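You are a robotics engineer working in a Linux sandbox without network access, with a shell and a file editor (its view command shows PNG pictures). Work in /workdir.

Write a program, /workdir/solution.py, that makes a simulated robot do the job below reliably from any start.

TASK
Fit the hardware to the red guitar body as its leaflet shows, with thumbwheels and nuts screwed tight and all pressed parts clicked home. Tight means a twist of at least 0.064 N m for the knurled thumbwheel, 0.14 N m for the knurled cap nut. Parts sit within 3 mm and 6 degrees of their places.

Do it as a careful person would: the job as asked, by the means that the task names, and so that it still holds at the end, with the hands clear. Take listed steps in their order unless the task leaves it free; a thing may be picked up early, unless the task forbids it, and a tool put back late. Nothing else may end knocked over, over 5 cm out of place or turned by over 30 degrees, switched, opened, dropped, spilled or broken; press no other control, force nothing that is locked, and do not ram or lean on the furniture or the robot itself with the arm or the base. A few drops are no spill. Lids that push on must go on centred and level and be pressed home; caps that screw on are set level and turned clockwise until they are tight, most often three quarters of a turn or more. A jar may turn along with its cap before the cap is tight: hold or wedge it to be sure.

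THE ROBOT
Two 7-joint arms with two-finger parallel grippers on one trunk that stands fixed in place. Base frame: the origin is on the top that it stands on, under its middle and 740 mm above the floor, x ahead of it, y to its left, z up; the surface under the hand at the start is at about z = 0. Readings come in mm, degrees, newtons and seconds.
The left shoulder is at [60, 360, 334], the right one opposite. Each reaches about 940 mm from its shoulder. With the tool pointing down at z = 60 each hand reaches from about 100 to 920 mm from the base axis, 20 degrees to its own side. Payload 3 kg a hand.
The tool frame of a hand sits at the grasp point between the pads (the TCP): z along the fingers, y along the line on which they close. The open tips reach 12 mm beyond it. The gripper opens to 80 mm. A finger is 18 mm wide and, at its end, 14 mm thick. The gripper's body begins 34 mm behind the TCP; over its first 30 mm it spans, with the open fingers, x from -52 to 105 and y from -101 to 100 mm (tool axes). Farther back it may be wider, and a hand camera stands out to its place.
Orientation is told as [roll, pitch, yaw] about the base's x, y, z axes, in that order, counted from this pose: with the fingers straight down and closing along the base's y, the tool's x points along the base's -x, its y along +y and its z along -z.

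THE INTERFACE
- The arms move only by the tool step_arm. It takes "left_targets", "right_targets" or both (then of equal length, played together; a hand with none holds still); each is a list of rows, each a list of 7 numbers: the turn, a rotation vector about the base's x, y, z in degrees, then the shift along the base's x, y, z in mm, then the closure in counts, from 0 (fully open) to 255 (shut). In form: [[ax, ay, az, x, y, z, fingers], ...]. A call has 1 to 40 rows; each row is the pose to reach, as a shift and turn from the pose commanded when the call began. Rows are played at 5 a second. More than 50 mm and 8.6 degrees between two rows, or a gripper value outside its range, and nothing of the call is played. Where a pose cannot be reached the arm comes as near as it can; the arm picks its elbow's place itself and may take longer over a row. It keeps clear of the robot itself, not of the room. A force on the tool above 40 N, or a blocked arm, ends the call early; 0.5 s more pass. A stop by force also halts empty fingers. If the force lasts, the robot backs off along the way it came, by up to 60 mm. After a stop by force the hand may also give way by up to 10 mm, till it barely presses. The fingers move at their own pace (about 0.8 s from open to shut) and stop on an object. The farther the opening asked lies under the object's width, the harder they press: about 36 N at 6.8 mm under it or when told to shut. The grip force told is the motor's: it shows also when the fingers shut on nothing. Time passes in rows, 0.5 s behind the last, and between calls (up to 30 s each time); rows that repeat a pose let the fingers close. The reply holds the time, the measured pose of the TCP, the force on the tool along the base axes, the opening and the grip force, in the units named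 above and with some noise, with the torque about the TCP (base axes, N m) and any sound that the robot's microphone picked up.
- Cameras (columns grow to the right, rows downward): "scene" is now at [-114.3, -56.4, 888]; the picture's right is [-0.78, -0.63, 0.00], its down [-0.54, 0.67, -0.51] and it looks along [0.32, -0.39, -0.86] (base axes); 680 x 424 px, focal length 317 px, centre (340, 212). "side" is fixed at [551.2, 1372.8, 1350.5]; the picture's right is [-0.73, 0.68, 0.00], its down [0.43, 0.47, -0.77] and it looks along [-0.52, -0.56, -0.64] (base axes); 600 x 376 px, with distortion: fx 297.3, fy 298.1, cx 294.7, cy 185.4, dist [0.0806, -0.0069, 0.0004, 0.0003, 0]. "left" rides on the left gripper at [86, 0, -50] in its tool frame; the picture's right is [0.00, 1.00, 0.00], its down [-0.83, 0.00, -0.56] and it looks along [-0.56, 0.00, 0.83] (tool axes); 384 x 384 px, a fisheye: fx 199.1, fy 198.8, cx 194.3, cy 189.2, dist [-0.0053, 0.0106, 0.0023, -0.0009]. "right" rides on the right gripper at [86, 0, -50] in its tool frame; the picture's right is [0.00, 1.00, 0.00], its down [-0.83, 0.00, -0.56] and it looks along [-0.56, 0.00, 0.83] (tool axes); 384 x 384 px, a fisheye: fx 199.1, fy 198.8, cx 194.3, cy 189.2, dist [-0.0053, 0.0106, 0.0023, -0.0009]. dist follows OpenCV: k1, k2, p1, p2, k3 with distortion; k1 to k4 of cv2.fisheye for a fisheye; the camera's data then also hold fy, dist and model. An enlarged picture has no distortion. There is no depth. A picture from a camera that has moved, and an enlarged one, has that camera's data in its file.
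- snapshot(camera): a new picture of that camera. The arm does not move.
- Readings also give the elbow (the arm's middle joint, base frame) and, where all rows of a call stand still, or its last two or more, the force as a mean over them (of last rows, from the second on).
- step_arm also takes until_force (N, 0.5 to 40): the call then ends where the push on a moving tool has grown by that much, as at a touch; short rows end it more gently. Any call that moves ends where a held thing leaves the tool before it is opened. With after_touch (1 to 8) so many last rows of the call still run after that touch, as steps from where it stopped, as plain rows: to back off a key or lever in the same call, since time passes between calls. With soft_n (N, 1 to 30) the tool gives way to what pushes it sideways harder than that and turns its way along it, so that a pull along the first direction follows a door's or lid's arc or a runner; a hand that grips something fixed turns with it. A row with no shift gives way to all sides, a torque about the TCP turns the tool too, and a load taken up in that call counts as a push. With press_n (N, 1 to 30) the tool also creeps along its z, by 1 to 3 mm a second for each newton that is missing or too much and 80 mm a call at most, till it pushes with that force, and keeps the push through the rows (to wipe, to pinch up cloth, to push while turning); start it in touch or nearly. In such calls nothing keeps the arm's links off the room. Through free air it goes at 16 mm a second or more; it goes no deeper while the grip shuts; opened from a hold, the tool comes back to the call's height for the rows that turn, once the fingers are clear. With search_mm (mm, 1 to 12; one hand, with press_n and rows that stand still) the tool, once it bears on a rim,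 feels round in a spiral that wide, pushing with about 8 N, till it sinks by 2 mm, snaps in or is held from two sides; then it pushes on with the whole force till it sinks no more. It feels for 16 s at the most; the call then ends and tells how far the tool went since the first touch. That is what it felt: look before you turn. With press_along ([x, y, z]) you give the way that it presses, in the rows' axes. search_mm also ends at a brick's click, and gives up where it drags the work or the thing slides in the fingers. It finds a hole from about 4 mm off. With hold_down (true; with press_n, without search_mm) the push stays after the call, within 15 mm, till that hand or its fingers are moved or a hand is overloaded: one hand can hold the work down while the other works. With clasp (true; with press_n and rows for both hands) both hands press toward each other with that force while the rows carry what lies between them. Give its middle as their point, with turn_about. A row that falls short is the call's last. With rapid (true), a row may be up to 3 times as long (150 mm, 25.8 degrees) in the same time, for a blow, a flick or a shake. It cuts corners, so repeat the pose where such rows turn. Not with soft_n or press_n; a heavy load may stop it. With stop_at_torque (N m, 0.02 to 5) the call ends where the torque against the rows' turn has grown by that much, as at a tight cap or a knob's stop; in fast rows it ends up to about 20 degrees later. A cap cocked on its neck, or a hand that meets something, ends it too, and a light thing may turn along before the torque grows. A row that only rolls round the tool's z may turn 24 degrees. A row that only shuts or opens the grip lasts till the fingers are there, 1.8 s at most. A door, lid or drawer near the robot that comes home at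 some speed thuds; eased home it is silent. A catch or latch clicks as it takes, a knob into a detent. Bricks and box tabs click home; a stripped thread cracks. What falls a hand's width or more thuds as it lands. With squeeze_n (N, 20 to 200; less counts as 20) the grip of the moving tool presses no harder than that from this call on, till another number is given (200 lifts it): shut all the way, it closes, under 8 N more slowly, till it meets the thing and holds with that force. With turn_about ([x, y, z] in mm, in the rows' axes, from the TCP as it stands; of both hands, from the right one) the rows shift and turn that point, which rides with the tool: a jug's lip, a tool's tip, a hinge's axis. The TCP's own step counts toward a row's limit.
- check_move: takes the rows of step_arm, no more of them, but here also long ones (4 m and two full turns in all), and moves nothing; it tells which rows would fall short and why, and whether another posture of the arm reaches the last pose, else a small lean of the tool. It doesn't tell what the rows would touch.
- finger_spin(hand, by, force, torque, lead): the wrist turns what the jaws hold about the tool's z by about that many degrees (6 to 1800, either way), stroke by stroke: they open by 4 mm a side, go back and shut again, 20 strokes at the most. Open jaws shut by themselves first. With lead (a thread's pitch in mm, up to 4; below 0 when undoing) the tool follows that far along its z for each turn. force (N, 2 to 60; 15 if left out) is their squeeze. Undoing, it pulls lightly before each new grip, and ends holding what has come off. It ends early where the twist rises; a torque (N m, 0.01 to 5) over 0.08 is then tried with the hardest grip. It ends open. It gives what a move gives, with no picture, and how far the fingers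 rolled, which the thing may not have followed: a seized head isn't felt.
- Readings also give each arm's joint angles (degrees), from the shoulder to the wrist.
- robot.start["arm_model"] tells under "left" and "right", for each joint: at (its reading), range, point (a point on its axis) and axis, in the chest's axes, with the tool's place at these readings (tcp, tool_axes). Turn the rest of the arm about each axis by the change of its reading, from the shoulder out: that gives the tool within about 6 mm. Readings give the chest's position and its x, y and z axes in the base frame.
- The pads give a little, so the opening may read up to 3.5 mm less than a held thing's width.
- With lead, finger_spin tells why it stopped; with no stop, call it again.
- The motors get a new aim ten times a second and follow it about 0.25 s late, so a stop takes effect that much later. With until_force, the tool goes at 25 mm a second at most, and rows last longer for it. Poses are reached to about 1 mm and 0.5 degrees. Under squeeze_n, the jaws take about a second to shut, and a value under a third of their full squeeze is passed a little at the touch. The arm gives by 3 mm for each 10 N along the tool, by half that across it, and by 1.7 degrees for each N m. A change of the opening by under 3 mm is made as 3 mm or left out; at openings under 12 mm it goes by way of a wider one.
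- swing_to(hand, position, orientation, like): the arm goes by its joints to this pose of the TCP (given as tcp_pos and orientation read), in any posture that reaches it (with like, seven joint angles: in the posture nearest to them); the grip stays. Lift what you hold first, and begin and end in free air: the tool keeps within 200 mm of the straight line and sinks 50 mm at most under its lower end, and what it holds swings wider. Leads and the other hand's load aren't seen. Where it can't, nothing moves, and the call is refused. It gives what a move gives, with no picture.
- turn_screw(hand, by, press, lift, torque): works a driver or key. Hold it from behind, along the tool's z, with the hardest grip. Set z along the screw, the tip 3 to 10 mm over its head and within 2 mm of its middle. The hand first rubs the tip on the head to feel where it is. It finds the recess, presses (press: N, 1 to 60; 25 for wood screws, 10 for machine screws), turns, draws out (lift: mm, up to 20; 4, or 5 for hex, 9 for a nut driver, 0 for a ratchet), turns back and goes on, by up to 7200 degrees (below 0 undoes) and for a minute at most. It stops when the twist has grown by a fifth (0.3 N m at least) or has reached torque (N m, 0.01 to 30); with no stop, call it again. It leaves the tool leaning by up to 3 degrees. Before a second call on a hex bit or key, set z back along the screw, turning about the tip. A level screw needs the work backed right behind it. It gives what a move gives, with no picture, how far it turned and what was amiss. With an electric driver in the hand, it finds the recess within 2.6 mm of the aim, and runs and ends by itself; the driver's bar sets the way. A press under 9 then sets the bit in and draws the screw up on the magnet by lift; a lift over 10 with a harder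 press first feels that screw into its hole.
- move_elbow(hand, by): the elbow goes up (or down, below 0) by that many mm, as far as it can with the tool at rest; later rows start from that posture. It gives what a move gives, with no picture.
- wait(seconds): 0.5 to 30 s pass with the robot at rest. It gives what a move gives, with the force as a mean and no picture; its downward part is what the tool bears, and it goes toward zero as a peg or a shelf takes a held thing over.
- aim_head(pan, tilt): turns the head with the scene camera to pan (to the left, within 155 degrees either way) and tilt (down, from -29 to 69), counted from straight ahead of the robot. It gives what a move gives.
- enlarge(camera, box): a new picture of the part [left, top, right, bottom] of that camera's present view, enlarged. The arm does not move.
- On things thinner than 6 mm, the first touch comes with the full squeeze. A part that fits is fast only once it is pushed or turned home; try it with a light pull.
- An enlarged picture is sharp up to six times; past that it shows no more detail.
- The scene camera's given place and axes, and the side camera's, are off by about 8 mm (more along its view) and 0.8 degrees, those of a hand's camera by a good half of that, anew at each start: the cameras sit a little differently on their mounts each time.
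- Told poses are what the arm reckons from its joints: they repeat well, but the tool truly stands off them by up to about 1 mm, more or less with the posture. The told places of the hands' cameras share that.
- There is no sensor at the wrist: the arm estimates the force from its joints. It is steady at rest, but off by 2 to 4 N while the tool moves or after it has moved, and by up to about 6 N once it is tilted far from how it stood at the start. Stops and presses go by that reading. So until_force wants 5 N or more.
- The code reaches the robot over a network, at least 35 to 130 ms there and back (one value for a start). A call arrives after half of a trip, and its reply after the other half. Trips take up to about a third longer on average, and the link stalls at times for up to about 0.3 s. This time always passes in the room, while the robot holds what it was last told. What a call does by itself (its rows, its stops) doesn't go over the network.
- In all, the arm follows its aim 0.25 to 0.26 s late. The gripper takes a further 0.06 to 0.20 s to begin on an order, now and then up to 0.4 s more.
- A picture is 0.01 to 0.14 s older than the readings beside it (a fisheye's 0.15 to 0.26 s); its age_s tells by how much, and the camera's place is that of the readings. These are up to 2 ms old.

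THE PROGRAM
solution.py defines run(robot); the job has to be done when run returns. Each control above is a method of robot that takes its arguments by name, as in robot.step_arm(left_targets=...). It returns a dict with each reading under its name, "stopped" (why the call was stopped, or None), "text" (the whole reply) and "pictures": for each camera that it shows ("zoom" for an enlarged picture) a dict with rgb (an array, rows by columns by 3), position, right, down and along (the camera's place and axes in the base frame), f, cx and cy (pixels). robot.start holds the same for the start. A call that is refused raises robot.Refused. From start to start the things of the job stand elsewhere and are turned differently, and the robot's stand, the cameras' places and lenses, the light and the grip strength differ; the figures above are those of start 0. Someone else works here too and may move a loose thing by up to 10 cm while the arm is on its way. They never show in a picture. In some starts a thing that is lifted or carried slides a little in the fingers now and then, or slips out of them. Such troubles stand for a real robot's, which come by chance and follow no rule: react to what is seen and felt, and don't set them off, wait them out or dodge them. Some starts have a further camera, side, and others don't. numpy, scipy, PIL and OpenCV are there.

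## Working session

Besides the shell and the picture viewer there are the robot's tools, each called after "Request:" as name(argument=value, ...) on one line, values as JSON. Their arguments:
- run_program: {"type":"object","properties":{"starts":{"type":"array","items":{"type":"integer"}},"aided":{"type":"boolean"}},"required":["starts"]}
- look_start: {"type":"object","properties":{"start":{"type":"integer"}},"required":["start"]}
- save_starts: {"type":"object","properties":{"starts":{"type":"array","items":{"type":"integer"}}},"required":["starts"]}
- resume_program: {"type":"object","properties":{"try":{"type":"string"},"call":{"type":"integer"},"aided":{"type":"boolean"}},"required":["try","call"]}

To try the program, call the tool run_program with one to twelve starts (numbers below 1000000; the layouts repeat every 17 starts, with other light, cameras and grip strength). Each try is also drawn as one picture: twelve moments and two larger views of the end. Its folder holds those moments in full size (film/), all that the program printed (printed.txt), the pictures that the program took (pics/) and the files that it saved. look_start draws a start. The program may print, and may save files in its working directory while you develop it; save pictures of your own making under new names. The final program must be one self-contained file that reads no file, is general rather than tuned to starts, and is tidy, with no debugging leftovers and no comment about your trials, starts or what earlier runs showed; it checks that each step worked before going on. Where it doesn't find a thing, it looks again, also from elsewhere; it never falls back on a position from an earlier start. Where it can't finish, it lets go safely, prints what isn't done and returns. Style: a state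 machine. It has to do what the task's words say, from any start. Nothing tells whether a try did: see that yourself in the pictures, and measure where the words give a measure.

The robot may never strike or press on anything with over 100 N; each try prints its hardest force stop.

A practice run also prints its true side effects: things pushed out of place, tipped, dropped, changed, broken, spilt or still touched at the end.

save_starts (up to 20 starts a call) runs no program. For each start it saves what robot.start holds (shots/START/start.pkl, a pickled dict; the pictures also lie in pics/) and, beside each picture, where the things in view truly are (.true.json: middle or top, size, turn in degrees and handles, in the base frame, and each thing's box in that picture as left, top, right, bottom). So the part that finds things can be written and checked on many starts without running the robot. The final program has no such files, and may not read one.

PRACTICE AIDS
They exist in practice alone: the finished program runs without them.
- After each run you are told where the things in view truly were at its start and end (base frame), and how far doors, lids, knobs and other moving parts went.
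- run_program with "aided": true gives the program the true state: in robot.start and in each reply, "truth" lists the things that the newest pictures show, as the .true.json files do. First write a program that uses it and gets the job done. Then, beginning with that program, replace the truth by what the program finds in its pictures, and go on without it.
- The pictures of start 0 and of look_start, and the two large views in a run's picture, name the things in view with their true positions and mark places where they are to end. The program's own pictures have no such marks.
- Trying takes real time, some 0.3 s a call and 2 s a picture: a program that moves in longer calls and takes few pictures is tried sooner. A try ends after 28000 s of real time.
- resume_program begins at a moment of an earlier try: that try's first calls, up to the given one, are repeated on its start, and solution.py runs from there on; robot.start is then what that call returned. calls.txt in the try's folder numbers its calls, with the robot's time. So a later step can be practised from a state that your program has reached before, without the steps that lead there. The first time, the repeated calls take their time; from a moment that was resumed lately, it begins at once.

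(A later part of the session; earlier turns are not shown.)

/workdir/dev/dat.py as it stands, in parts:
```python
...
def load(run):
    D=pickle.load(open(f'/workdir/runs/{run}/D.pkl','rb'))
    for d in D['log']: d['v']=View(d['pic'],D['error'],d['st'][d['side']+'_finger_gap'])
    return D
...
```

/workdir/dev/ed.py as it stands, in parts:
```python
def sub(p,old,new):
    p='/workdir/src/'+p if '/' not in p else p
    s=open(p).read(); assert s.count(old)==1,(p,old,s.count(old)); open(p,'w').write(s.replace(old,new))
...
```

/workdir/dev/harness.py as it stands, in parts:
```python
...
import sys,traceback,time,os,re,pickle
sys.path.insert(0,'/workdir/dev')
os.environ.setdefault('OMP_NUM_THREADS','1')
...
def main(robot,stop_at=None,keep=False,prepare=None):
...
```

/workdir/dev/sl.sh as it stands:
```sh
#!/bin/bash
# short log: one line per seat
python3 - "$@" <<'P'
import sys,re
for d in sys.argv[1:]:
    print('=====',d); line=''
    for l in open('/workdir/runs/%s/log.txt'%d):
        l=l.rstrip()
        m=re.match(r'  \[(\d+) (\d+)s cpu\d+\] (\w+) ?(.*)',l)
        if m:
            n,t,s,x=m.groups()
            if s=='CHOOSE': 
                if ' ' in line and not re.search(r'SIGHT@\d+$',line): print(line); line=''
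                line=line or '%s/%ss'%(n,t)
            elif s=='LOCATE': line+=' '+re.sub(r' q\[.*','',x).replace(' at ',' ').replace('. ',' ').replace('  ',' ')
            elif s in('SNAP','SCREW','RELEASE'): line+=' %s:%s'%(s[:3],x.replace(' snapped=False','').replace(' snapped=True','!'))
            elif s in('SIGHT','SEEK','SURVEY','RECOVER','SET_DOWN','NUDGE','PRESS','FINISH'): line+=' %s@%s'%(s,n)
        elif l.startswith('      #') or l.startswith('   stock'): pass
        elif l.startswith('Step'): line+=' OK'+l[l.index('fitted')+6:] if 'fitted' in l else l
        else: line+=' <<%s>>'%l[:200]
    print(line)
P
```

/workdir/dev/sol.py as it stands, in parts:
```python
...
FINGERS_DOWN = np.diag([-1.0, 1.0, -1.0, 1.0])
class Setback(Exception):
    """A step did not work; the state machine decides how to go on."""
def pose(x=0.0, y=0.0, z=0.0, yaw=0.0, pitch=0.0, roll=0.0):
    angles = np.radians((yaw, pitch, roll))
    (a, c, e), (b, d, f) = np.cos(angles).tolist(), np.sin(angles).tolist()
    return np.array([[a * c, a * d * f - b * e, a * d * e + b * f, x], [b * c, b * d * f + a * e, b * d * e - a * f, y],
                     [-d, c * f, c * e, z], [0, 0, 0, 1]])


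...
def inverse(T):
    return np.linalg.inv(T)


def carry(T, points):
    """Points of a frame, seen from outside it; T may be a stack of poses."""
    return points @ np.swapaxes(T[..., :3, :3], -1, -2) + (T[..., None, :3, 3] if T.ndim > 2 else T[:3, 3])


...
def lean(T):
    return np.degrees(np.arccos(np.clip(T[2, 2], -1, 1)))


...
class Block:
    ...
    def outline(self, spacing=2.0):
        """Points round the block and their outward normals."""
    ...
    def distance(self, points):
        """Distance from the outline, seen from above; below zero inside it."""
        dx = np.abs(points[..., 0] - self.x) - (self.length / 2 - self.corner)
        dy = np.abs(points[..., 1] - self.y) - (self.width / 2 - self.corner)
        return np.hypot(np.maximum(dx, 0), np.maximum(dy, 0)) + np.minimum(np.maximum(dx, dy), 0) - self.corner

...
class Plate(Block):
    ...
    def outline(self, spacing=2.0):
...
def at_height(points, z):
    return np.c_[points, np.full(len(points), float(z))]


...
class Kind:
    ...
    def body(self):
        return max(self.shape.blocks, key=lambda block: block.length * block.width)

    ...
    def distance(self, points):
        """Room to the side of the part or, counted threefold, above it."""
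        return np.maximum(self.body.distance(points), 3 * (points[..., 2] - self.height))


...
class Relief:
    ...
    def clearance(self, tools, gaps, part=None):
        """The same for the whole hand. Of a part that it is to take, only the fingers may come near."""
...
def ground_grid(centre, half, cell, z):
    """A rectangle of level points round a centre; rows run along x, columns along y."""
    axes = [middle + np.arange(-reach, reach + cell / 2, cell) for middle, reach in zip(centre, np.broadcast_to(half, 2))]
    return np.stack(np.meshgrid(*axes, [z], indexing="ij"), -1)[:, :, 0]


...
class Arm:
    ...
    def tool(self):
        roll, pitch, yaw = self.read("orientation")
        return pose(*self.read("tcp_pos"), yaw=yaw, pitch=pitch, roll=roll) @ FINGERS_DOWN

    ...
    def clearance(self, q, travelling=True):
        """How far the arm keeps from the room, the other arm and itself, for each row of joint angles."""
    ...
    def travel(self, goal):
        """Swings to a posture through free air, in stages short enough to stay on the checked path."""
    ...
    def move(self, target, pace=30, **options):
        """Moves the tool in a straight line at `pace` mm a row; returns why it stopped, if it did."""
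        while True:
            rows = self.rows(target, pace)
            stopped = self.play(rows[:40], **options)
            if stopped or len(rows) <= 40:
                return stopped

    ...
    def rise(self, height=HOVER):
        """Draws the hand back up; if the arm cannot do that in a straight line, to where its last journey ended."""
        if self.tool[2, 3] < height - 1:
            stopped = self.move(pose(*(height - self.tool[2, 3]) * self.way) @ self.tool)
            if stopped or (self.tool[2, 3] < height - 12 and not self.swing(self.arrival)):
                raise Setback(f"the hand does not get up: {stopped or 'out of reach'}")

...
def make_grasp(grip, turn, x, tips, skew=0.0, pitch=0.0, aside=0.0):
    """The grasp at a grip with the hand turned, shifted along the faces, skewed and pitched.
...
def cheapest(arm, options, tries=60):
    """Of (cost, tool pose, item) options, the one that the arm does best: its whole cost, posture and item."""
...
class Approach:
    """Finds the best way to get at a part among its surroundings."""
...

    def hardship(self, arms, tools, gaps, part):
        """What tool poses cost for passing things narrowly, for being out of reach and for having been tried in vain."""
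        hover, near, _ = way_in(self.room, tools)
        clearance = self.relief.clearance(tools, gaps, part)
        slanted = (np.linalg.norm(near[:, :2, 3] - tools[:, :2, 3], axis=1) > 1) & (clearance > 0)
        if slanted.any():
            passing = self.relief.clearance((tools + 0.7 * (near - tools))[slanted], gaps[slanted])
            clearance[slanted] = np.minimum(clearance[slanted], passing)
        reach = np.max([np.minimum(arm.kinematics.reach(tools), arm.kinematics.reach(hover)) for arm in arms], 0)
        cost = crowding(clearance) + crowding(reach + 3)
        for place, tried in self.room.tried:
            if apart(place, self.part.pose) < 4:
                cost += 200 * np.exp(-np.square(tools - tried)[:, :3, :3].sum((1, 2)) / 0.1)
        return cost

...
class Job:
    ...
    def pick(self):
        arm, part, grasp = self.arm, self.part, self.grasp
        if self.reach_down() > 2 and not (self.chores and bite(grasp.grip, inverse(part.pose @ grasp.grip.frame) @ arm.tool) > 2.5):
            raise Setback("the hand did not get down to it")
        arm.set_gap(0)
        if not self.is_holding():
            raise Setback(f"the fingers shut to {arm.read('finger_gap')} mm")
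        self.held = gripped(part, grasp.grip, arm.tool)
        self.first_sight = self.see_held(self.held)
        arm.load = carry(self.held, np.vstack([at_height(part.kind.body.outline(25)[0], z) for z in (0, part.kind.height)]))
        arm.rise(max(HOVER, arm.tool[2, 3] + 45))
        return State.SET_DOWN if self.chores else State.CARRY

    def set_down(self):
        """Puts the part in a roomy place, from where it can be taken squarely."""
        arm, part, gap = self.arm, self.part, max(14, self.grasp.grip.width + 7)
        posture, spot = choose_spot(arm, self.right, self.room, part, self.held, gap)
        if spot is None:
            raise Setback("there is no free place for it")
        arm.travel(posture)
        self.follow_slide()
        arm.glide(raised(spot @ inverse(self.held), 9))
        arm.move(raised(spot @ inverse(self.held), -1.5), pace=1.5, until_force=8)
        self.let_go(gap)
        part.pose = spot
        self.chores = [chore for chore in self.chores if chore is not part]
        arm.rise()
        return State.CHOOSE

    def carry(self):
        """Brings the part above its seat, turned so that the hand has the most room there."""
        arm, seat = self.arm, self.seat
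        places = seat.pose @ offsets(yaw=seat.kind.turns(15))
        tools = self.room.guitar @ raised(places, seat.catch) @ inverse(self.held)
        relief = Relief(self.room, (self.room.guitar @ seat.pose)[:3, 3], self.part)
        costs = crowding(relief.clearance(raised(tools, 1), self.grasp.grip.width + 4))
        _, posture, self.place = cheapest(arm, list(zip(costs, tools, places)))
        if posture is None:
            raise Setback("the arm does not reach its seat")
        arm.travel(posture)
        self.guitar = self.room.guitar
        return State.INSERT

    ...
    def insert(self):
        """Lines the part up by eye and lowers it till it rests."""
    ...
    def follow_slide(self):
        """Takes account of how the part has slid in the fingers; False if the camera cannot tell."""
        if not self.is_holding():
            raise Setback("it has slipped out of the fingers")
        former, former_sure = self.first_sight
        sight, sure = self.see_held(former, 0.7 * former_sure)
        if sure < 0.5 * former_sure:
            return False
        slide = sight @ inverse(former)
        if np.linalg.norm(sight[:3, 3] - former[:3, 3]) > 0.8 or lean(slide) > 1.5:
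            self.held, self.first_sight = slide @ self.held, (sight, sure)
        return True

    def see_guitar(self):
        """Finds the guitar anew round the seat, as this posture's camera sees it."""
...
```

```bash
cd /workdir && cat dev/ed.py && cat > /tmp/e.py <<'E'
import sys; sys.path.insert(0,'/workdir/dev')
from ed import *
J='src/70_job.py'
sub(J,'''        arm.load = carry(self.held, np.vstack([at_height(part.kind.body.outline(25)[0], z) for z in (0, part.kind.height)]))
        arm.rise(''','''        arm.load = carry(self.held, np.vstack([at_height(part.kind.body.outline(25)[0], z) for z in (0, part.kind.height)]))
        aside = Approach(self.arms, self.room, part, self.random).elbow_room(arm.tool, grasp.grip.width)
        if aside.any():
            arm.move(pose(*aside) @ arm.tool, pace=3, until_force=12)
        arm.rise(''')
sub(J,'''        if spot is None:
            raise Setback("there is no free place for it")
        arm.travel(posture)
        self.follow_slide()
''','''        if spot is None:
            self.held = inverse(self.grasp.tool)
            raise Setback("there is no free place for it as it lies in the fingers")
        arm.travel(posture)
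        self.follow_slide()
''')
sub(J,'''        _, posture, self.place = cheapest(arm, list(zip(costs, tools, places)))
        if posture is None:
            raise Setback("the arm does not reach its seat")
''','''        _, posture, self.place = cheapest(arm, list(zip(costs, tools, places)))
        if posture is None or lean(tools[0] @ FINGERS_DOWN) > 8:
            self.chores.append(self.part)
            raise Setback("it cannot be fitted as it lies in the fingers")
''')
sub(J,'''            self.held, self.first_sight = slide @ self.held, (sight, sure)
        return True''','''            self.held, self.first_sight = slide @ self.held, (sight, sure)
        if lean(slide) > 8:
            raise Setback(f"it has turned by {lean(slide):.0f} degrees in the fingers")
        return True''')
sub('src/50_arm.py','''stopped = self.move(pose(*(height - self.tool[2, 3]) * self.way) @ self.tool)''','''stopped = self.move(pose(*(height - self.tool[2, 3]) * self.way) @ self.tool, pace=15)''')
sub('src/60_grasp.py','''    def hardship(self,''','''    def elbow_room(self, tool, gap):
        """The shortest shift that frees the held part and the fingers from what they touch, or lie under."""
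        rim = carry(self.part.pose, at_height(self.part.kind.body.outline()[0], self.part.kind.body.top))
        shifts = ground_grid((0, 0), 8, 2, 0).reshape(-1, 3)
        free = np.minimum(self.relief.distance(rim + shifts[:, None]).min(1),
                          self.relief.clearance(np.array([pose(*shift) for shift in shifts]) @ tool, gap))
        return shifts[np.argmax(np.minimum(free, 2) - 0.2 * np.linalg.norm(shifts, axis=1))]

    def hardship(self,''')
E
python3 /tmp/e.py && python3 dev/build.py && cat > solution.py <<'E'
import sys; sys.path.insert(0,'/workdir/dev')
from harness import *
def run(robot): main(robot)
E
cat > /tmp/t.py <<'E'
import sys; sys.path.insert(0,'/workdir/dev')
from sol import *
import pickle
d=pickle.load(open('runs/032_start3/s0232.pkl','rb')); room=d['room']; part=d['part']
a=Approach(None,room,part,None)
print(part.pose[:3,3], room.guitar[:3,3], a.elbow_room(pose(435.5,-581.5,15.1,yaw=-90+18,pitch=0)@FINGERS_DOWN,21))
for p in room.loose:
    g=p.kind.grips[0]; print(p.kind.name, Approach(None,room,p,None).elbow_room(p.pose@make_grasp(g,0,0,max(g.tips,0.9-p.pose[2,3])).tool,g.width))
E
python3 /tmp/t.py
```

```text
def sub(p,old,new):
    p='/workdir/src/'+p if '/' not in p else p
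    s=open(p).read(); assert s.count(old)==1,(p,old,s.count(old)); open(p,'w').write(s.replace(old,new))
def between(p,a,b,new):
    p='/workdir/src/'+p if '/' not in p else p
    s=open(p).read(); i=s.index(a); j=s.index(b,i) if b else len(s); open(p,'w').write(s[:i]+new+s[j:])
[ 434.06336487 -575.42243865    0.        ] [ 380.71866982 -397.06185504   50.        ] [ 0. -8.  0.]
pickguard [0. 0. 0.]
thumbwheel [0. 0. 0.]
thumbwheel [ 8. -8.  0.]
pickup ring [0. 0. 0.]
tailpiece [0. 0. 0.]
pickup ring [0. 0. 0.]
black pickup [0. 0. 0.]
output jack [-4. -8.  0.]
control panel [0. 0. 0.]
toggle switch [0. 0. 0.]
knob [ 0. -8.  0.]
knob [0. 8. 0.]
cap nut [0. 0. 0.]
knob [0. 0. 0.]
cap nut [-8.  0.  0.]
gold pickup [0. 0. 0.]
battery [ 8. -8.  0.]
switch cap [0. 8. 0.]
knob [0. 8. 0.]
bridge [0. 0. 0.]
```

Request:
run_program(starts=[41,43,44,46])

```text
start 41: the program ran to its end; ended at 1691 s after 966 calls; force stops 1, the hardest at 53 N; side effects: none; picture: runs/033_start41/film.png
truly, at the start (base frame, mm): gold pickup middle [192.0, 50.0, 10.0], turned -114.0 degrees; black pickup middle [166.0, -208.0, 10.0], turned -50.0 degrees; preamp battery middle [306.0, -136.0, 9.0], turned 23.0 degrees; guitar bridge middle [197.0, -422.0, 8.0], turned -22.0 degrees; gold tailpiece middle [126.0, -620.0, 7.0], turned -163.0 degrees; cream pickup ring middle [446.0, 28.0, 18.0], turned -110.0 degrees; cream pickup ring middle [417.0, -51.0, 18.0], turned -110.0 degrees; white pickguard middle [523.0, -42.0, 16.0], turned -110.0 degrees; four-pot control panel middle [315.0, -748.0, 15.0], turned 3.0 degrees; black control knob middle [327.0, -582.0, 9.0], turned -94.0 degrees; black control knob middle [575.0, -690.0, 9.0], turned -67.0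 degrees; black control knob middle [613.0, -736.0, 9.0], turned -123.0 degrees; toggle switch middle [678.0, -762.0, 19.0], turned 127.0 degrees; orange switch cap middle [465.0, -738.0, 31.0], turned -87.0 degrees; gold output jack middle [367.0, -644.0, 13.0], turned -80.0 degrees; knurled thumbwheel middle [184.0, -776.0, 4.0], turned -46.0 degrees
truly, at the end (base frame, mm): gold pickup middle [192.0, 50.0, 10.0], turned -114.0 degrees; black pickup middle [201.0, -66.0, 10.0], turned -59.0 degrees; preamp battery middle [306.0, -136.0, 9.0], turned 23.0 degrees; guitar bridge middle [49.0, -712.0, 8.0], turned 89.0 degrees; gold tailpiece middle [380.0, -487.0, 57.0], turned -89.0 degrees; cream pickup ring middle [446.0, 28.0, 18.0], turned -110.0 degrees; cream pickup ring middle [417.0, -51.0, 18.0], turned -110.0 degrees; white pickguard middle [523.0, -42.0, 16.0], turned -110.0 degrees; four-pot control panel middle [315.0, -748.0, 15.0], turned 3.0 degrees; black control knob middle [305.0, -682.0, 9.0], turned 74.0 degrees; black control knob middle [575.0, -690.0, 9.0], turned -67.0 degrees; black control knob middle [613.0, -736.0, 9.0], turned -123.0 degrees; toggle switch middle [245.0, -637.0, 19.0], turned -53.0 degrees; orange switch cap middle [465.0, -738.0, 31.0], turned -87.0 degrees; gold output jack middle [367.0, -644.0, 13.0], turned -80.0 degrees; knurled thumbwheel middle [417.0, -441.0, 57.0], turned -38.0 degrees
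done 2/20, setbacks 1, 1691 s, real 1707, cpu 364

start 43: the program ran to its end; ended at 2448 s after 1561 calls; force stops 2, the hardest at 51 N; side effects: none; picture: runs/033_start43/film.png
truly, at the start (base frame, mm): gold pickup middle [188.0, 61.0, 10.0], turned -107.0 degrees; black pickup middle [98.0, -106.0, 10.0], turned -132.0 degrees; preamp battery middle [611.0, -16.0, 9.0], turned -142.0 degrees; guitar bridge middle [279.0, -632.0, 8.0], turned -95.0 degrees; gold tailpiece middle [285.0, -690.0, 7.0], turned -90.0 degrees; cream pickup ring middle [385.0, -8.0, 18.0], turned -90.0 degrees; cream pickup ring middle [385.0, -92.0, 18.0], turned -90.0 degrees; white pickguard middle [481.0, -48.0, 16.0], turned -90.0 degrees; four-pot control panel middle [283.0, -762.0, 15.0], turned 22.0 degrees; black control knob middle [147.0, -542.0, 9.0], turned 2.0 degrees; black control knob middle [581.0, -643.0, 9.0], turned 132.0 degrees; black control knob middle [541.0, -637.0, 9.0], turned -91.0 degrees; black control knob middle [511.0, -587.0, 9.0], turned 18.0 degrees; toggle switch middle [197.0, -584.0, 19.0], turned -97.0 degrees; orange switch cap middle [420.0, -751.0, 31.0], turned -83.0 degrees; gold output jack middle [507.0, -751.0, 13.0], turned 160.0 degrees
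truly, at the end (base frame, mm): gold pickup middle [188.0, 61.0, 10.0], turned -107.0 degrees; black pickup middle [291.0, 52.0, 10.0], turned -150.0 degrees; preamp battery middle [622.0, -5.0, 9.0], turned 59.0 degrees; guitar bridge middle [380.0, -441.0, 68.0], turned -90.0 degrees; gold tailpiece middle [380.0, -488.0, 57.0], turned -90.0 degrees; cream pickup ring middle [385.0, -8.0, 18.0], turned -90.0 degrees; cream pickup ring middle [385.0, -92.0, 18.0], turned -90.0 degrees; white pickguard middle [481.0, -48.0, 16.0], turned -90.0 degrees; four-pot control panel middle [283.0, -762.0, 15.0], turned 22.0 degrees; black control knob middle [581.0, -643.0, 9.0], turned 132.0 degrees; black control knob middle [513.0, -680.0, 9.0], turned -91.0 degrees; black control knob middle [275.0, -622.0, 9.0], turned 78.0 degrees; orange switch cap middle [420.0, -751.0, 31.0], turned -83.0 degrees; gold output jack middle [507.0, -751.0, 13.0], turned 160.0 degrees; knurled cap nut middle [421.0, -487.0, 70.0], turned -142.0 degrees; knurled cap nut middle [339.0, -487.0, 70.0], turned -21.0 degrees
done 6/20, setbacks 23, 2448 s, real 2293, cpu 78

start 44: the program ran to its end; ended at 2339 s after 1712 calls; force stops 1, the hardest at 40 N; side effects: none; picture: runs/033_start44/film.png
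truly, at the start (base frame, mm): gold pickup middle [112.0, 189.0, 10.0], turned 87.0 degrees; black pickup middle [153.0, 22.0, 10.0], turned -112.0 degrees; preamp battery middle [425.0, -86.0, 9.0], turned -102.0 degrees; guitar bridge middle [189.0, -396.0, 8.0], turned 27.0 degrees; gold tailpiece middle [210.0, -244.0, 7.0], turned 51.0 degrees; cream pickup ring middle [380.0, 129.0, 18.0], turned -109.0 degrees; cream pickup ring middle [353.0, 49.0, 18.0], turned -109.0 degrees; white pickguard middle [458.0, 61.0, 16.0], turned -109.0 degrees; four-pot control panel middle [238.0, -659.0, 15.0], turned 1.0 degrees; black control knob middle [579.0, -536.0, 9.0], turned -90.0 degrees; black control knob middle [250.0, -474.0, 9.0], turned -105.0 degrees; black control knob middle [514.0, -461.0, 9.0], turned -99.0 degrees; black control knob middle [191.0, -607.0, 9.0], turned 40.0 degrees; toggle switch middle [525.0, -594.0, 19.0], turned 11.0 degrees; orange switch cap middle [442.0, -636.0, 31.0], turned -93.0 degrees; gold output jack middle [367.0, -589.0, 13.0], turned -81.0 degrees
truly, at the end (base frame, mm): gold pickup middle [142.0, 183.0, 10.0], turned 58.0 degrees; black pickup middle [153.0, 22.0, 10.0], turned -112.0 degrees; preamp battery middle [214.0, -72.0, 9.0], turned -152.0 degrees; guitar bridge middle [150.0, 108.0, 8.0], turned 117.0 degrees; gold tailpiece middle [380.0, -387.0, 57.0], turned -90.0 degrees; cream pickup ring middle [380.0, 129.0, 18.0], turned -109.0 degrees; cream pickup ring middle [353.0, 49.0, 18.0], turned -109.0 degrees; white pickguard middle [458.0, 61.0, 16.0], turned -109.0 degrees; four-pot control panel middle [238.0, -659.0, 15.0], turned 1.0 degrees; black control knob middle [558.0, -654.0,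 9.0], turned 140.0 degrees; black control knob middle [305.0, -582.0, 9.0], turned -74.0 degrees; black control knob middle [501.0, -502.0, 9.0], turned -15.0 degrees; toggle switch middle [525.0, -594.0, 19.0], turned 11.0 degrees; orange switch cap middle [442.0, -636.0, 31.0], turned -93.0 degrees; gold output jack middle [367.0, -589.0, 13.0], turned -81.0 degrees; knurled thumbwheel middle [417.0, -341.0, 57.0], turned -27.0 degrees
done 2/20, setbacks 33, 2339 s, real 2277, cpu 187

start 46: the program ran to its end; ended at 3880 s after 2635 calls; force stops 1, the hardest at 42 N; side effects: none; picture: runs/033_start46/film.png
truly, at the start (base frame, mm): gold pickup middle [177.0, 110.0, 10.0], turned 75.0 degrees; black pickup middle [174.0, -62.0, 10.0], turned 64.0 degrees; preamp battery middle [66.0, 230.0, 9.0], turned -46.0 degrees; guitar bridge middle [146.0, -237.0, 8.0], turned -53.0 degrees; gold tailpiece middle [566.0, -405.0, 7.0], turned -77.0 degrees; cream pickup ring middle [362.0, 333.0, 18.0], turned -105.0 degrees; cream pickup ring middle [340.0, 252.0, 18.0], turned -105.0 degrees; white pickguard middle [444.0, 269.0, 16.0], turned -105.0 degrees; four-pot control panel middle [337.0, -489.0, 15.0], turned 0.0 degrees; black control knob middle [517.0, 62.0, 9.0], turned -172.0 degrees; black control knob middle [328.0, -282.0, 9.0], turned 144.0 degrees; black control knob middle [582.0, -324.0, 9.0], turned -53.0 degrees; black control knob middle [547.0, -472.0, 9.0], turned 43.0 degrees; toggle switch middle [207.0, -337.0, 19.0], turned 114.0 degrees; orange switch cap middle [422.0, -422.0, 31.0], turned -93.0 degrees; gold output jack middle [493.0, -317.0, 13.0], turned -120.0 degrees
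truly, at the end (base frame, mm): gold pickup middle [381.0, -8.0, 48.0], turned 90.0 degrees; black pickup middle [380.0, -98.0, 48.0], turned 90.0 degrees; guitar bridge middle [380.0, -141.0, 68.0], turned -90.0 degrees; gold tailpiece middle [380.0, -186.0, 57.0], turned -90.0 degrees; cream pickup ring middle [380.0, -97.0, 54.0], turned 90.0 degrees; cream pickup ring middle [390.0, -8.0, 58.0], turned -92.0 degrees; white pickguard middle [301.0, -17.0, 57.0], turned -89.0 degrees; four-pot control panel middle [230.0, 156.0, 15.0], turned 114.0 degrees; black control knob middle [207.0, 208.0, 27.0], turned -26.0 degrees; black control knob middle [222.0, 174.0, 27.0], turned -52.0 degrees; black control knob middle [254.0, 104.0, 27.0], turned -16.0 degrees; black control knob middle [238.0, 139.0, 27.0], turned 113.0 degrees; toggle switch middle [468.0, 50.0, 54.0], turned 93.0 degrees; orange switch cap middle [468.0, 50.0, 70.0], turned -93.0 degrees; gold output jack middle [338.0, -240.0, 48.0], turned -157.0 degrees; knurled thumbwheel middle [417.0, -141.0, 57.0], turned 126.0 degrees
done 19/20, setbacks 31, 3880 s, real 3958, cpu 141
```

```bash
cd /workdir && dev/sl.sh 033_start41 033_start43 | cut -c1-1500
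```

```text
===== 033_start41
 SURVEY@30
108/141s SIGHT@108 thumbwheel [ 657 -646  0.] right c184 relay tilt1 <<PICK (thumbwheel): the fingers shut to 0.0 mm>> RECOVER@129 SEEK@132
141/206s SIGHT@141 SIGHT@147 bridge [ 197 -422  0.] left c698 drag[ -4 -29  0.] tilt9 NUDGE@184 SIGHT@196 bridge [ 195 -437  0.] right c677 drag[ 5 -30  0.] tilt37 NUDGE@215 SIGHT@222 bridge [ 197 -458  0.] right c425 relay tilt49 SET_DOWN@251
261/443s SIGHT@261 cap nut [ 509 -165  0.] right c73 relay tilt7 SET_DOWN@288
296/488s SIGHT@296 black pickup [ 166 -207  0.] right c207 relay tilt25 SET_DOWN@322
330/534s SIGHT@330 toggle switch [ 678 -763  0.] right c152 relay tilt21 SET_DOWN@357
366/580s SIGHT@366 knob [ 463 -575  0.] right c116 relay tilt4 SET_DOWN@386
394/617s SIGHT@394 knob [ 327 -581  0.] right c64 relay tilt5 SET_DOWN@415
423/654s tailpiece [ 126 -620  0.] right c157 square tilt0 REL:h0.1 OK (+0.1 mm, 0.92).
475/714s thumbwheel [ 184 -776  0.] right c58 square tilt0 REL:h3.5 SCR: OK (+0.2 mm, 0.83).
533/878s thumbwheel [ 709 -647  0.] right c1394 push[ -7 -14 -0.] tilt25 NUDGE@544 SIGHT@556 thumbwheel [ 710 -647  0.] right c1395 push[ -3 -15  0.] tilt7 NUDGE@574 SIGHT@586 thumbwheel [ 710 -647  0.] right c1307 push[ -6 -15  0.] tilt5 NUDGE@601 SIGHT@612 thumbwheel [ 710 -652  0.] right c1270 push[-15 -0  0.] tilt28 NUDGE@630 SIGHT@642 thumbwheel [ 710 -651  0.] right c1500 push[ -4 -15  0.] tilt27 NUDGE@662 SIGHT@674 thumbwheel [ 710 -651  0.] right c1375 push[-14 -8 -0.] tilt32 NUDGE@691 SIGHT@698 thumbwheel [ 710 -652  0.] right c1482 push[ -8 -12  0.] tilt19 NUDGE@716 SIGHT@728 thumbwheel [ 710 -652  0.] right c1518 push[-14  6 -0.] tilt25 NUDGE@748 SIGHT@757 thumbwheel [ 704 -648  0.] right c1494 push[-14 -3 -0.] tilt35 NUDGE@781 SIGHT@790 thumbwheel [ 704 -649  0.] right c1478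 push[-16  1  0.] tilt27 NUDGE@807 SIGHT@816 thumbwheel [ 699 -647  0.] right c1136 push[ -5 -14 -0.] tilt27 NUDGE@836 SIGHT@847 thumbwheel [ 699 -658  0.] right c539 relay tilt49 SET_DOWN@873
883/1554s thumbwheel [ 140 -682  0.] right c107 square tilt0 REL:h3.5 SCR: <<The thumbwheel is not home yet (+3.1 mm, 1.01).>> FINISH@960 <<Not done: thumbwheel, bridge, cap nut, cap nut, battery, black pickup, gold pickup, pickguard, pickup ring, pickup ring, toggle switch, output jack, control panel, switch cap, knob, knob, knob, knob>>
===== 033_start43
 SURVEY@30
108/141s SIGHT@108 thumbwheel [ 231 -309  0.] left c208 relay tilt3 SET_DOWN@152
161/234s SIGHT@161 SEEK@162
174/252s thumbwheel [ 658 -629  0.] right c252 relay tilt21 SET_DOWN@195
204/291s SIGHT@204 bridge [ 279 -632  0.] right c100 relay tilt0 SET_DOWN@229
237/330s SIGHT@237 cap nut [ 288 -200  0.] right c101 relay tilt19 SET_DOWN@263
271/373s SIGHT@271 cap nut [ 507 -183  0.] right c157 relay tilt10 <<PICK (cap nut): the hand does not get up: stopped in row 6 (right hand): the held thing left the tool; the commanded pose is now the measured one>> RECOVER@291 SEEK@294
301/406s cap nut [ 510 -187  0.] right c250 relay tilt9 SET_DOWN@317
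325/437s SIGHT@325 black pickup [ 98 -106  0.] right c235 relay tilt37 <<PICK (black pickup): the fingers shut to 73.2 mm>> RECOVER@342 SEEK@345
353/469s black pickup [ 97 -105  0.] left c210 relay tilt4 SET_DOWN@378
387/517s SIGHT@387 SEEK@388
399/533s knob [ 511 -587  0.] right c47 relay tilt7 SET_DOWN@421
429/570s SIGHT@429 knob [ 541 -636  0.] right c64 relay tilt15 SET_DOWN@450
458/606s SIGHT@458 knob [ 147 -542  0.] right c158 relay tilt34 SET_DOWN@480
488/646s tailpiece [ 285 -690  0.] right c38 square tilt0 REL:h-0.2 OK (-0.2 mm, 0.98).
531/692s thumbwheel [245 -82  0.] right c92 square tilt0 REL:h3.0 SCR: OK (+0.0 mm, 0.84).
587/856s thumbwheel [ 620 -727  0.] right c121 square tilt0 REL:h3.2 SCR: OK (+0.0 mm, 0.94).
651/1082s bridge [ 110 -697  0.] right c98 square tilt0 REL:h-0.9 OK (-0.4 mm, 0.88).
690/1124s cap nut [275 -7  0.] right c41 square tilt0 REL:h5.9 SCR: OK (-0.9 mm, 0.85).
750/1334s cap nut [170 -37  0.] right c160 square tilt0 REL:h6.1 SCR: OK (-0.3 mm, 0.90).
818/1554s battery [611 -16  0.] right c50 square tilt0 <<CARRY (battery): it cannot be fitted as it lies in the fingers>> RECOVER@836 SET_DOWN@836
844/1587s battery [620 -22  0.] right c29 square tilt0 <<CARRY (battery): it cannot be fitted as it lies in the fingers>> RECOVER@865 SET_DOWN@865
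873/1617s battery [620 -22  0.] right c41 square tilt0 <<CARRY (battery): it cannot be fitted as it lies in the fingers>> RECOVER@894 SET_DOWN@894
902/1652s battery [620 -22  0.] right c228 square tilt0 <<CARRY (battery): it cannot be fitted as it lies in the fingers>> RECOVER@923 SET_DOWN@923
931/1682s battery [620 -22  0.] right c241 square tilt0 <<CARRY (battery): it cannot be fitted as it lies in the fingers>> RECOVER@953 SET_DOWN@953
961/1718s battery [620 -22  0.] right c429 square tilt0 <<CARRY (battery): it cannot be fitted as it lies in the fingers>> RECOVER@982 SET_DOWN@982
990/1748s battery [620 -22  0.] right c441 square tilt0 <<CARRY (battery): it cannot be fitted as it lies in the fingers>> RECOVER@1006 SET_DOWN@1006
1014/1778s SIGHT@1014 battery [619 -22  0.] right c31 relay tilt0 <<PICK (battery): the hand does not get up: stopped in row 8 (right hand): the held thing left the tool; the commanded pose is now the measured one>> RECOVER@1034 SEEK@1037
1044/1813s battery [618 -23  0.] right c76 relay tilt6 SET_DOWN@1067
1075/1854s battery [620 -22  0.] right c31 square tilt0 <<CARRY (battery): it cannot be fitted as it lies in the fingers>> RECOVER@1096 SET_DOWN@1096
1104/1886s SIGHT@1104 battery [620 -22  0.] right c112 relay tilt25 SET_DOWN@1129 <<SET_DOWN (battery): the swing was stopped: stopped (right hand): the held thing left the tool; the commanded pose is now the measured one>> RECOVER@1130 SEEK@1132
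1139/1927s battery [617 -17  0.] right c51 relay tilt0 SET_DOWN@1157
1165/1960s battery [620 -22  0.] right c642 square tilt0 <<CARRY (battery): it cannot be fitted as it lies in the fingers>> RECOVER@1185 SET_DOWN@1185
1193/1994s battery [620 -22  0.] right c645 square tilt0 <<CARRY (battery): it cannot be fitted as it lies in the fingers>> RECOVER@1215 SET_DOWN@1215
1223/2030s SIGHT@1223 battery [620 -22  0.] right c112 relay tilt14 <<PICK (battery): the hand does not get up: stopped in row 8 (right hand): the held thing left the tool; the commanded pose is now the measured one>> RECOVER@1244 SEEK@1247
1255/2073s SIGHT@1255 battery [614  5  0.] right c35 relay tilt0 SET_DOWN@1280
1288/2114s battery [620 -7  0.] right c67 square tilt0 <<CARRY (battery): it cannot be fitted as it lies in the fingers>> RECOVER@1311 SET_DOWN@1311
1322/2158s battery [620 -7  0.] right c35 square tilt0 <<CARRY (battery): it cannot be fitted as it lies in the fingers>> RECOVER@1339 SET_DOWN@1339
1347/2189s battery [620 -7  0.] right c30 square tilt0 <<CARRY (battery): it cannot be fitted as it lies in the fingers>> RECOVER@1369 SET_DOWN@1369
1377/2223s battery [620 -7  0.] right c235 square tilt0 <<CARRY (battery): it cannot be fitted as it lies in the fingers>> RECOVER@1400 SET_DOWN@1400
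1408/2260s battery [620 -7  0.] right c230 square tilt0 <<CARRY (battery): it cannot be fitted as it lies in the fingers>> RECOVER@1430 SET_DOWN@1430
1438/2295s battery [620 -7  0.] right c435 square tilt0 <<CARRY (battery): it cannot be fitted as it lies in the fingers>> RECOVER@1460 SET_DOWN@1460
1468/2329s battery [620 -7  0.] right c430 square tilt0 <<CARRY (battery): it cannot be fitted as it lies in the fingers>> RECOVER@1490 SET_DOWN@1490
1498/2365s battery [620 -7  0.] right c635 square tilt0 <<CARRY (battery): it cannot be fitted as it lies in the fingers>> RECOVER@1520 SET_DOWN@1520
1528/2400s battery [620 -7  0.] right c631 square tilt0 <<CARRY (battery): it cannot be fitted as it lies in the fingers>> FINISH@1553 <<Not done: battery, black pickup, gold pickup, pickguard, pickup ring, pickup ring, toggle switch, output jack, control panel, switch cap, knob, knob, knob, knob>>
```

```bash
cd /workdir && dev/sl.sh 033_start44 033_start46 | sed -e 's/; the commanded pose is now the measured one//g' | cut -c1-700
```

```text
===== 033_start44
 SURVEY@30
112/148s SIGHT@112 tailpiece [ 210 -244  0.] left c283 relay tilt8 SET_DOWN@166
175/251s SIGHT@175 SEEK@176
187/268s thumbwheel [ 495 -704  0.] right c125 relay tilt14 SET_DOWN@203
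211/301s SIGHT@211 thumbwheel [ 123 -551  0.] right c244 relay tilt14 <<PICK (thumbwheel): the fingers shut to 0.0 mm>> RECOVER@233 SEEK@236
246/348s SIGHT@246 thumbwheel [ 87 -502  0.] right c312 relay tilt42 SET_DOWN@271 <<SET_DOWN (thumbwheel): it has turned by 9 degrees in the fingers>> RECOVER@276 SET_DOWN@276
284/395s SIGHT@284 bridge [ 189 -396  0.] right c692 drag[ 14 -38 -0.] tilt28 NUDGE@301 SIGHT@313 bridge [ 194 -407  0.] right c618 drag[ 15 -73  0.] tilt35 NUDGE@328 SIGHT@340 SEEK@345
352/526s SIGHT@352 bridge [ 193 -412  0.] right c604 relay tilt41 SET_DOWN@382
393/596s SIGHT@393 cap nut [577 160  0.] right c101 relay tilt16 SET_DOWN@418
426/639s SIGHT@426 battery [426 -85  0.] right c227 relay tilt15 <<PICK (battery): the fingers shut to 0.0 mm>> RECOVER@449 SEEK@452
459/679s battery [422 -93  0.] right c430 drag[-68 48 -0.] tilt4 NUDGE@468 SIGHT@477 battery [407 -73  0.] right c88 relay tilt4 SET_DOWN@502
510/761s SIGHT@510 gold pickup [111 190  0.] right c146 relay tilt21 SET_DOWN@532
540/803s SIGHT@540 knob [ 514 -461  0.] right c460 drag[-15 -56  0.] tilt3 NUDGE@554 SIGHT@566 SEEK@571 SURVEY@588
675/1000s SIGHT@675 knob [ 251 -473  0.] right c173 relay tilt26 SET_DOWN@709
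717/1082s SIGHT@717 knob [ 579 -536  0.] right c59 relay tilt9 SET_DOWN@742
750/1131s tailpiece [228 124  0.] right c57 square tilt0 REL:h-0.1 OK (-0.0 mm, 0.95).
801/1188s thumbwheel [590 64  0.] right c45 square tilt0 REL:h3.7 SCR: OK (+0.2 mm, 0.88).
858/1345s thumbwheel [ 620 -627  0.] right c106 square tilt0 <<CARRY (thumbwheel): it cannot be fitted as it lies in the fingers>> RECOVER@881 SET_DOWN@881
889/1382s thumbwheel [ 634 -611  0.] right c82 square tilt0 <<CARRY (thumbwheel): it cannot be fitted as it lies in the fingers>> RECOVER@910 SET_DOWN@910
919/1415s thumbwheel [ 634 -611  0.] right c83 square tilt0 <<CARRY (thumbwheel): it cannot be fitted as it lies in the fingers>> RECOVER@935 SET_DOWN@935
944/1443s thumbwheel [ 634 -611  0.] right c82 square tilt0 <<CARRY (thumbwheel): it cannot be fitted as it lies in the fingers>> RECOVER@960 SET_DOWN@960
968/1472s thumbwheel [ 634 -611  0.] right c81 square tilt0 <<CARRY (thumbwheel): it cannot be fitted as it lies in the fingers>> RECOVER@989 SET_DOWN@989
997/1504s thumbwheel [ 634 -611  0.] right c80 square tilt0 <<CARRY (thumbwheel): it cannot be fitted as it lies in the fingers>> RECOVER@1018 SET_DOWN@1018
1026/1537s thumbwheel [ 634 -611  0.] right c82 square tilt0 <<CARRY (thumbwheel): it cannot be fitted as it lies in the fingers>> RECOVER@1044 SET_DOWN@1044
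1052/1568s thumbwheel [ 634 -611  0.] right c85 square tilt0 <<CARRY (thumbwheel): it cannot be fitted as it lies in the fingers>> RECOVER@1073 SET_DOWN@1073
1081/1600s thumbwheel [ 634 -611  0.] right c87 square tilt0 <<CARRY (thumbwheel): it cannot be fitted as it lies in the fingers>> RECOVER@1102 SET_DOWN@1102
1110/1633s thumbwheel [ 634 -611  0.] right c92 square tilt0 <<CARRY (thumbwheel): it cannot be fitted as it lies in the fingers>> RECOVER@1126 SET_DOWN@1126
1134/1662s thumbwheel [ 634 -611  0.] right c119 square tilt0 <<CARRY (thumbwheel): it cannot be fitted as it lies in the fingers>> RECOVER@1152 SET_DOWN@1152
1161/1692s thumbwheel [ 634 -611  0.] right c119 square tilt0 <<CARRY (thumbwheel): it cannot be fitted as it lies in the fingers>> RECOVER@1182 SET_DOWN@1182
1190/1725s thumbwheel [ 634 -611  0.] right c118 square tilt0 <<CARRY (thumbwheel): it cannot be fitted as it lies in the fingers>> RECOVER@1206 SET_DOWN@1206
1214/1753s thumbwheel [ 634 -611  0.] right c117 square tilt0 <<CARRY (thumbwheel): it cannot be fitted as it lies in the fingers>> RECOVER@1230 SET_DOWN@1230
1239/1782s thumbwheel [ 634 -611  0.] right c116 square tilt0 <<CARRY (thumbwheel): it cannot be fitted as it lies in the fingers>> RECOVER@1255 SET_DOWN@1255
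1263/1810s thumbwheel [ 634 -611  0.] right c118 square tilt0 <<CARRY (thumbwheel): it cannot be fitted as it lies in the fingers>> RECOVER@1279 SET_DOWN@1279
1287/1838s thumbwheel [ 634 -611  0.] right c206 square tilt0 <<CARRY (thumbwheel): it cannot be fitted as it lies in the fingers>> RECOVER@1306 SET_DOWN@1306
1314/1876s thumbwheel [ 634 -611  0.] right c204 square tilt0 <<CARRY (thumbwheel): it cannot be fitted as it lies in the fingers>> RECOVER@1330 SET_DOWN@1330
1338/1903s thumbwheel [ 634 -611  0.] right c215 square tilt0 <<CARRY (thumbwheel): it cannot be fitted as it lies in the fingers>> RECOVER@1359 SET_DOWN@1359
1368/1936s thumbwheel [ 634 -611  0.] right c242 square tilt0 <<CARRY (thumbwheel): it cannot be fitted as it lies in the fingers>> RECOVER@1390 SET_DOWN@1390
1399/1976s thumbwheel [ 634 -611  0.] right c300 square tilt0 <<CARRY (thumbwheel): it cannot be fitted as it lies in the fingers>> RECOVER@1415 SET_DOWN@1415
1423/2004s thumbwheel [ 634 -611  0.] right c299 square tilt0 <<CARRY (thumbwheel): it cannot be fitted as it lies in the fingers>> RECOVER@1441 SET_DOWN@1441
1449/2034s thumbwheel [ 634 -611  0.] right c299 square tilt0 <<CARRY (thumbwheel): it cannot be fitted as it lies in the fingers>> RECOVER@1467 SET_DOWN@1467
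1475/2064s thumbwheel [ 634 -611  0.] right c300 square tilt0 <<CARRY (thumbwheel): it cannot be fitted as it lies in the fingers>> RECOVER@1495 SET_DOWN@1495
1503/2096s thumbwheel [ 634 -611  0.] right c302 square tilt0 <<CARRY (thumbwheel): it cannot be fitted as it lies in the fingers>> RECOVER@1521 SET_DOWN@1521
1530/2127s thumbwheel [ 634 -611  0.] right c319 square tilt0 <<CARRY (thumbwheel): it cannot be fitted as it lies in the fingers>> RECOVER@1551 SET_DOWN@1551
1560/2160s thumbwheel [ 634 -611  0.] right c330 square tilt0 <<CARRY (thumbwheel): it cannot be fitted as it lies in the fingers>> RECOVER@1582 SET_DOWN@1582
1590/2196s thumbwheel [ 634 -611  0.] right c337 square tilt0 <<CARRY (thumbwheel): it cannot be fitted as it lies in the fingers>> RECOVER@1608 SET_DOWN@1608
1616/2226s thumbwheel [ 634 -611  0.] right c336 square tilt0 <<CARRY (thumbwheel): it cannot be fitted as it lies in the fingers>> RECOVER@1637 SET_DOWN@1637
1645/2258s thumbwheel [ 634 -611  0.] right c335 square tilt0 <<CARRY (thumbwheel): it cannot be fitted as it lies in the fingers>> RECOVER@1666 SET_DOWN@1666
1674/2291s thumbwheel [ 634 -611  0.] right c338 square tilt0 <<CARRY (thumbwheel): it cannot be fitted as it lies in the fingers>> FINISH@1695 <<Not done: thumbwheel, bridge, cap nut, cap nut, battery, black pickup, gold pickup, pickguard, pickup ring, pickup ring, toggle switch, output jack, control panel, switch cap, knob, knob, knob, knob>>
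===== 033_start46
 SURVEY@32
109/139s SIGHT@109 thumbwheel [ 287 -405  0.] right c152 relay tilt17 SET_DOWN@136
145/205s SIGHT@145 bridge [ 146 -236  0.] right c217 relay tilt37 SET_DOWN@171
180/250s SIGHT@180 cap nut [399 113  0.] right c166 relay tilt1 SET_DOWN@205
213/291s SIGHT@213 cap nut [505 135  0.] right c51 relay tilt4 SET_DOWN@235
245/335s SIGHT@245 battery [ 66 230  0.] right c170 relay tilt24 SET_DOWN@275
283/388s SIGHT@283 toggle switch [ 207 -337  0.] right c208 relay tilt38 SET_DOWN@306
315/432s SIGHT@315 knob [517 62  0.] right c339 relay tilt11 <<PICK (knob): the hand does not get up: stopped in row 5 (right hand): the held thing left the tool>> RECOVER@337 SEEK@340
347/476s knob [519 69  0.] right c354 relay tilt12 SET_DOWN@363
372/511s SIGHT@372 knob [ 328 -282  0.] left c194 relay tilt1 SET_DOWN@420
429/596s SIGHT@429 knob [ 580 -324  0.] right c68 relay tilt12 SET_DOWN@458
466/649s tailpiece [ 565 -405  0.] right c20 square tilt0 REL:h0.3 OK (-0.2 mm, 0.96).
509/698s thumbwheel [200 218  0.] right c53 square tilt0 REL:h3.8 SCR: OK (+0.2 mm, 0.80).
563/862s SIGHT@563 thumbwheel [ 647 -364  0.] right c79 relay tilt0 <<PICK (thumbwheel): the hand does not get up: stopped in row 9 (right hand): the held thing left the tool>> RECOVER@592 SEEK@594
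603/912s thumbwheel [ 644 -363  0.] right c88 relay tilt2 SET_DOWN@625
634/952s thumbwheel [ 634 -382  0.] right c40 square tilt0 REL:h4.3 SCR: OK (+1.1 mm, 0.81).
689/1110s bridge [275 158  0.] right c45 square tilt0 REL:h0.3 OK (+0.9 mm, 0.83).
731/1159s cap nut [335 143  0.] right c41 square tilt0 REL:h6.5 SCR: OK (+0.0 mm, 0.83).
789/1369s cap nut [ 635 -457  0.] right c65 square tilt0 REL:h7.1 SCR: OK (-0.2 mm, 0.90).
854/1583s SIGHT@854 battery [ 87 127  0.] right c133 relay tilt14 SET_DOWN@880
889/1629s SIGHT@889 battery [184 218  0.] right c62 relay tilt14 SET_DOWN@916
924/1677s SIGHT@924 battery [185 219  0.] right c59 relay tilt14 <<PICK (battery): the fingers shut to 0.0 mm>> RECOVER@942 SEEK@945
952/1713s SIGHT@952 battery [233 153  0.] right c45 relay tilt0 SET_DOWN@977
986/1754s battery [184 218  0.] right c58 square tilt0 REL:h5.9 OK (+0.2 mm, 0.96).
1030/1801s black pickup [174 -61  0.] right c178 square tilt0 REL:h-2.4 OK (-1.9 mm, 0.88).
1076/1855s gold pickup [178 110  0.] right c91 square tilt0 REL:h-2.0 OK (-1.4 mm, 1.00).
1119/1902s pickguard [445 268 14.] right c54 square tilt0 SNA:h2.2 REL:h1.2! OK (+0.2 mm, 1.11).
1170/1977s pickup ring [340 252 14.] right c71 square tilt0 <<CARRY (pickup ring): the swing was stopped: stopped (right hand): the held thing left the tool>> RECOVER@1194 SEEK@1196
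1203/2015s pickup ring [362 333 14.] right c57 square tilt0 REL:h5.8 PRESS@1236 OK (+0.3 mm, 1.16).
1257/2082s SIGHT@1257 pickup ring [396 126  0.] right c135 relay tilt1 SET_DOWN@1280
1289/2128s pickup ring [169 158  0.] right c49 square tilt0 REL:h6.9 PRESS@1323 <<The pickup ring is not home yet (+0.3 mm, 0.42).>> PRESS@1346 OK (+0.2 mm, 0.43).
1368/2222s toggle switch [185 23  0.] right c85 square tilt0 SNA:h-0.3 REL:h-1.6! OK (-0.2 mm, 0.60).
1416/2278s output jack [ 493 -317  0.] right c33 square tilt0 SNA:h-1.3! REL:h-1.3! OK (-0.5 mm, 0.65).
1461/2333s control panel [ 337 -489  0.] right c192 square tilt0 SNA:h0.7 REL:h-0.7! OK (-0.0 mm, 0.77).
1504/2384s switch cap [ 421 -422  22.] right c39 square tilt0 SNA:h-0.1 REL:h-1.3! OK (+0.2 mm, 0.75).
1550/2438s knob [ 514 -367  0.] right c23 square tilt0 SNA:h-0.4! REL:h-0.4! OK (+1.1 mm, 0.89).
1595/2496s knob [ 547 -472  0.] right c59 square tilt0 SNA:h1.8 REL:h0.7! OK (+1.0 mm, 0.80).
1642/2550s knob [514 218  0.] right c68 square tilt0 SNA:h3.5 REL:h1.9! OK (+1.2 mm, 0.90).
1681/2600s SIGHT@1681 knob [216 309  0.] right c73 relay tilt10 SET_DOWN@1703
1711/2643s knob [199 203  0.] right c38 square tilt0 <<INSERT (knob): it sticks 9.8 mm above its seat>> RECOVER@1749 <<INSERT (knob): it sticks 10.4 mm above its seat>> RECOVER@1765 <<INSERT (knob): it sticks 10.0 mm above its seat>> RECOVER@1787 SET_DOWN@1788 <<SET_DOWN (knob): there is no free place for it as it lies in the fingers>> RECOVER@1788 <<INSERT (knob): it sticks 6.7 mm above its seat>> RECOVER@1806 <<INSERT (knob): it sticks 5.1 mm above its seat>> RECOVER@1822 SET_DOWN@1823
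1831/2826s knob [199 203  0.] right c39 square tilt0 <<LOCATE (knob): it is not where it was>> RECOVER@1839 SEEK@1841
1848/2847s knob [258 89  0.] right c52 square tilt0 <<LOCATE (knob): it is not where it was>> RECOVER@1854 SEEK@1855
1862/2863s knob [255 95  0.] right c40 square tilt0 <<PICK (knob): the hand did not get down to it>> RECOVER@1878 SURVEY@1880
1962/3000s knob [222 163  0.] right c56 square tilt0 <<LOCATE (knob): it is not where it was>> RECOVER@1968 SEEK@1969
1976/3021s knob [222 163  0.] right c55 square tilt0 <<PICK (knob): the hand did not get down to it>> RECOVER@1994 SEEK@1996
2003/3052s knob [222 163  0.] right c59 square tilt0 <<PICK (knob): the hand did not get down to it>> RECOVER@2021 SEEK@2023
2031/3093s knob [222 165  0.] right c71 square tilt0 <<PICK (knob): the hand did not get down to it>> RECOVER@2043 SEEK@2045
2052/3120s knob [222 165  0.] right c74 square tilt0 <<PICK (knob): the hand did not get down to it>> RECOVER@2070 SEEK@2072
2080/3159s knob [222 166  0.] right c92 square tilt0 <<PICK (knob): the hand did not get down to it>> RECOVER@2098 SURVEY@2100
2175/3287s knob [204 203  0.] right c55 square tilt0 <<LOCATE (knob): it is not where it was>> RECOVER@2181 SEEK@2182
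2189/3308s knob [206 201  0.] right c53 square tilt0 <<PICK (knob): the hand did not get down to it>> RECOVER@2207 SEEK@2209
2216/3341s knob [206 202  0.] right c49 square tilt0 <<PICK (knob): the hand did not get down to it>> RECOVER@2234 SEEK@2236
2243/3370s knob [206 202  0.] right c57 square tilt0 <<PICK (knob): the hand did not get down to it>> RECOVER@2260 SEEK@2262
2270/3404s knob [206 203  0.] right c65 square tilt0 <<PICK (knob): the hand did not get down to it>> RECOVER@2284 SEEK@2286
2295/3442s knob [206 204  0.] right c74 square tilt0 <<PICK (knob): the hand did not get down to it>> RECOVER@2310 SURVEY@2312
2391/3558s knob [206 206  0.] right c51 square tilt0 <<LOCATE (knob): it is not where it was>> RECOVER@2400 SEEK@2402
2409/3581s knob [206 205  0.] right c54 square tilt0 <<PICK (knob): the hand did not get down to it>> RECOVER@2422 SEEK@2424
2431/3609s knob [206 206  0.] right c74 square tilt0 <<PICK (knob): the hand did not get down to it>> RECOVER@2449 SEEK@2451
2458/3641s knob [206 207  0.] right c55 square tilt0 <<PICK (knob): the hand did not get down to it>> RECOVER@2476 SEEK@2478
2485/3676s knob [206 207  0.] right c65 square tilt0 <<PICK (knob): the hand did not get down to it>> RECOVER@2498 SEEK@2500
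2509/3712s knob [207 208  0.] right c59 square tilt0 <<PICK (knob): the hand did not get down to it>> RECOVER@2528 SURVEY@2530
2616/3859s knob [223 174  0.] right c53 square tilt0 <<LOCATE (knob): it is not where it was>> FINISH@2625 <<Not done: knob>>
```

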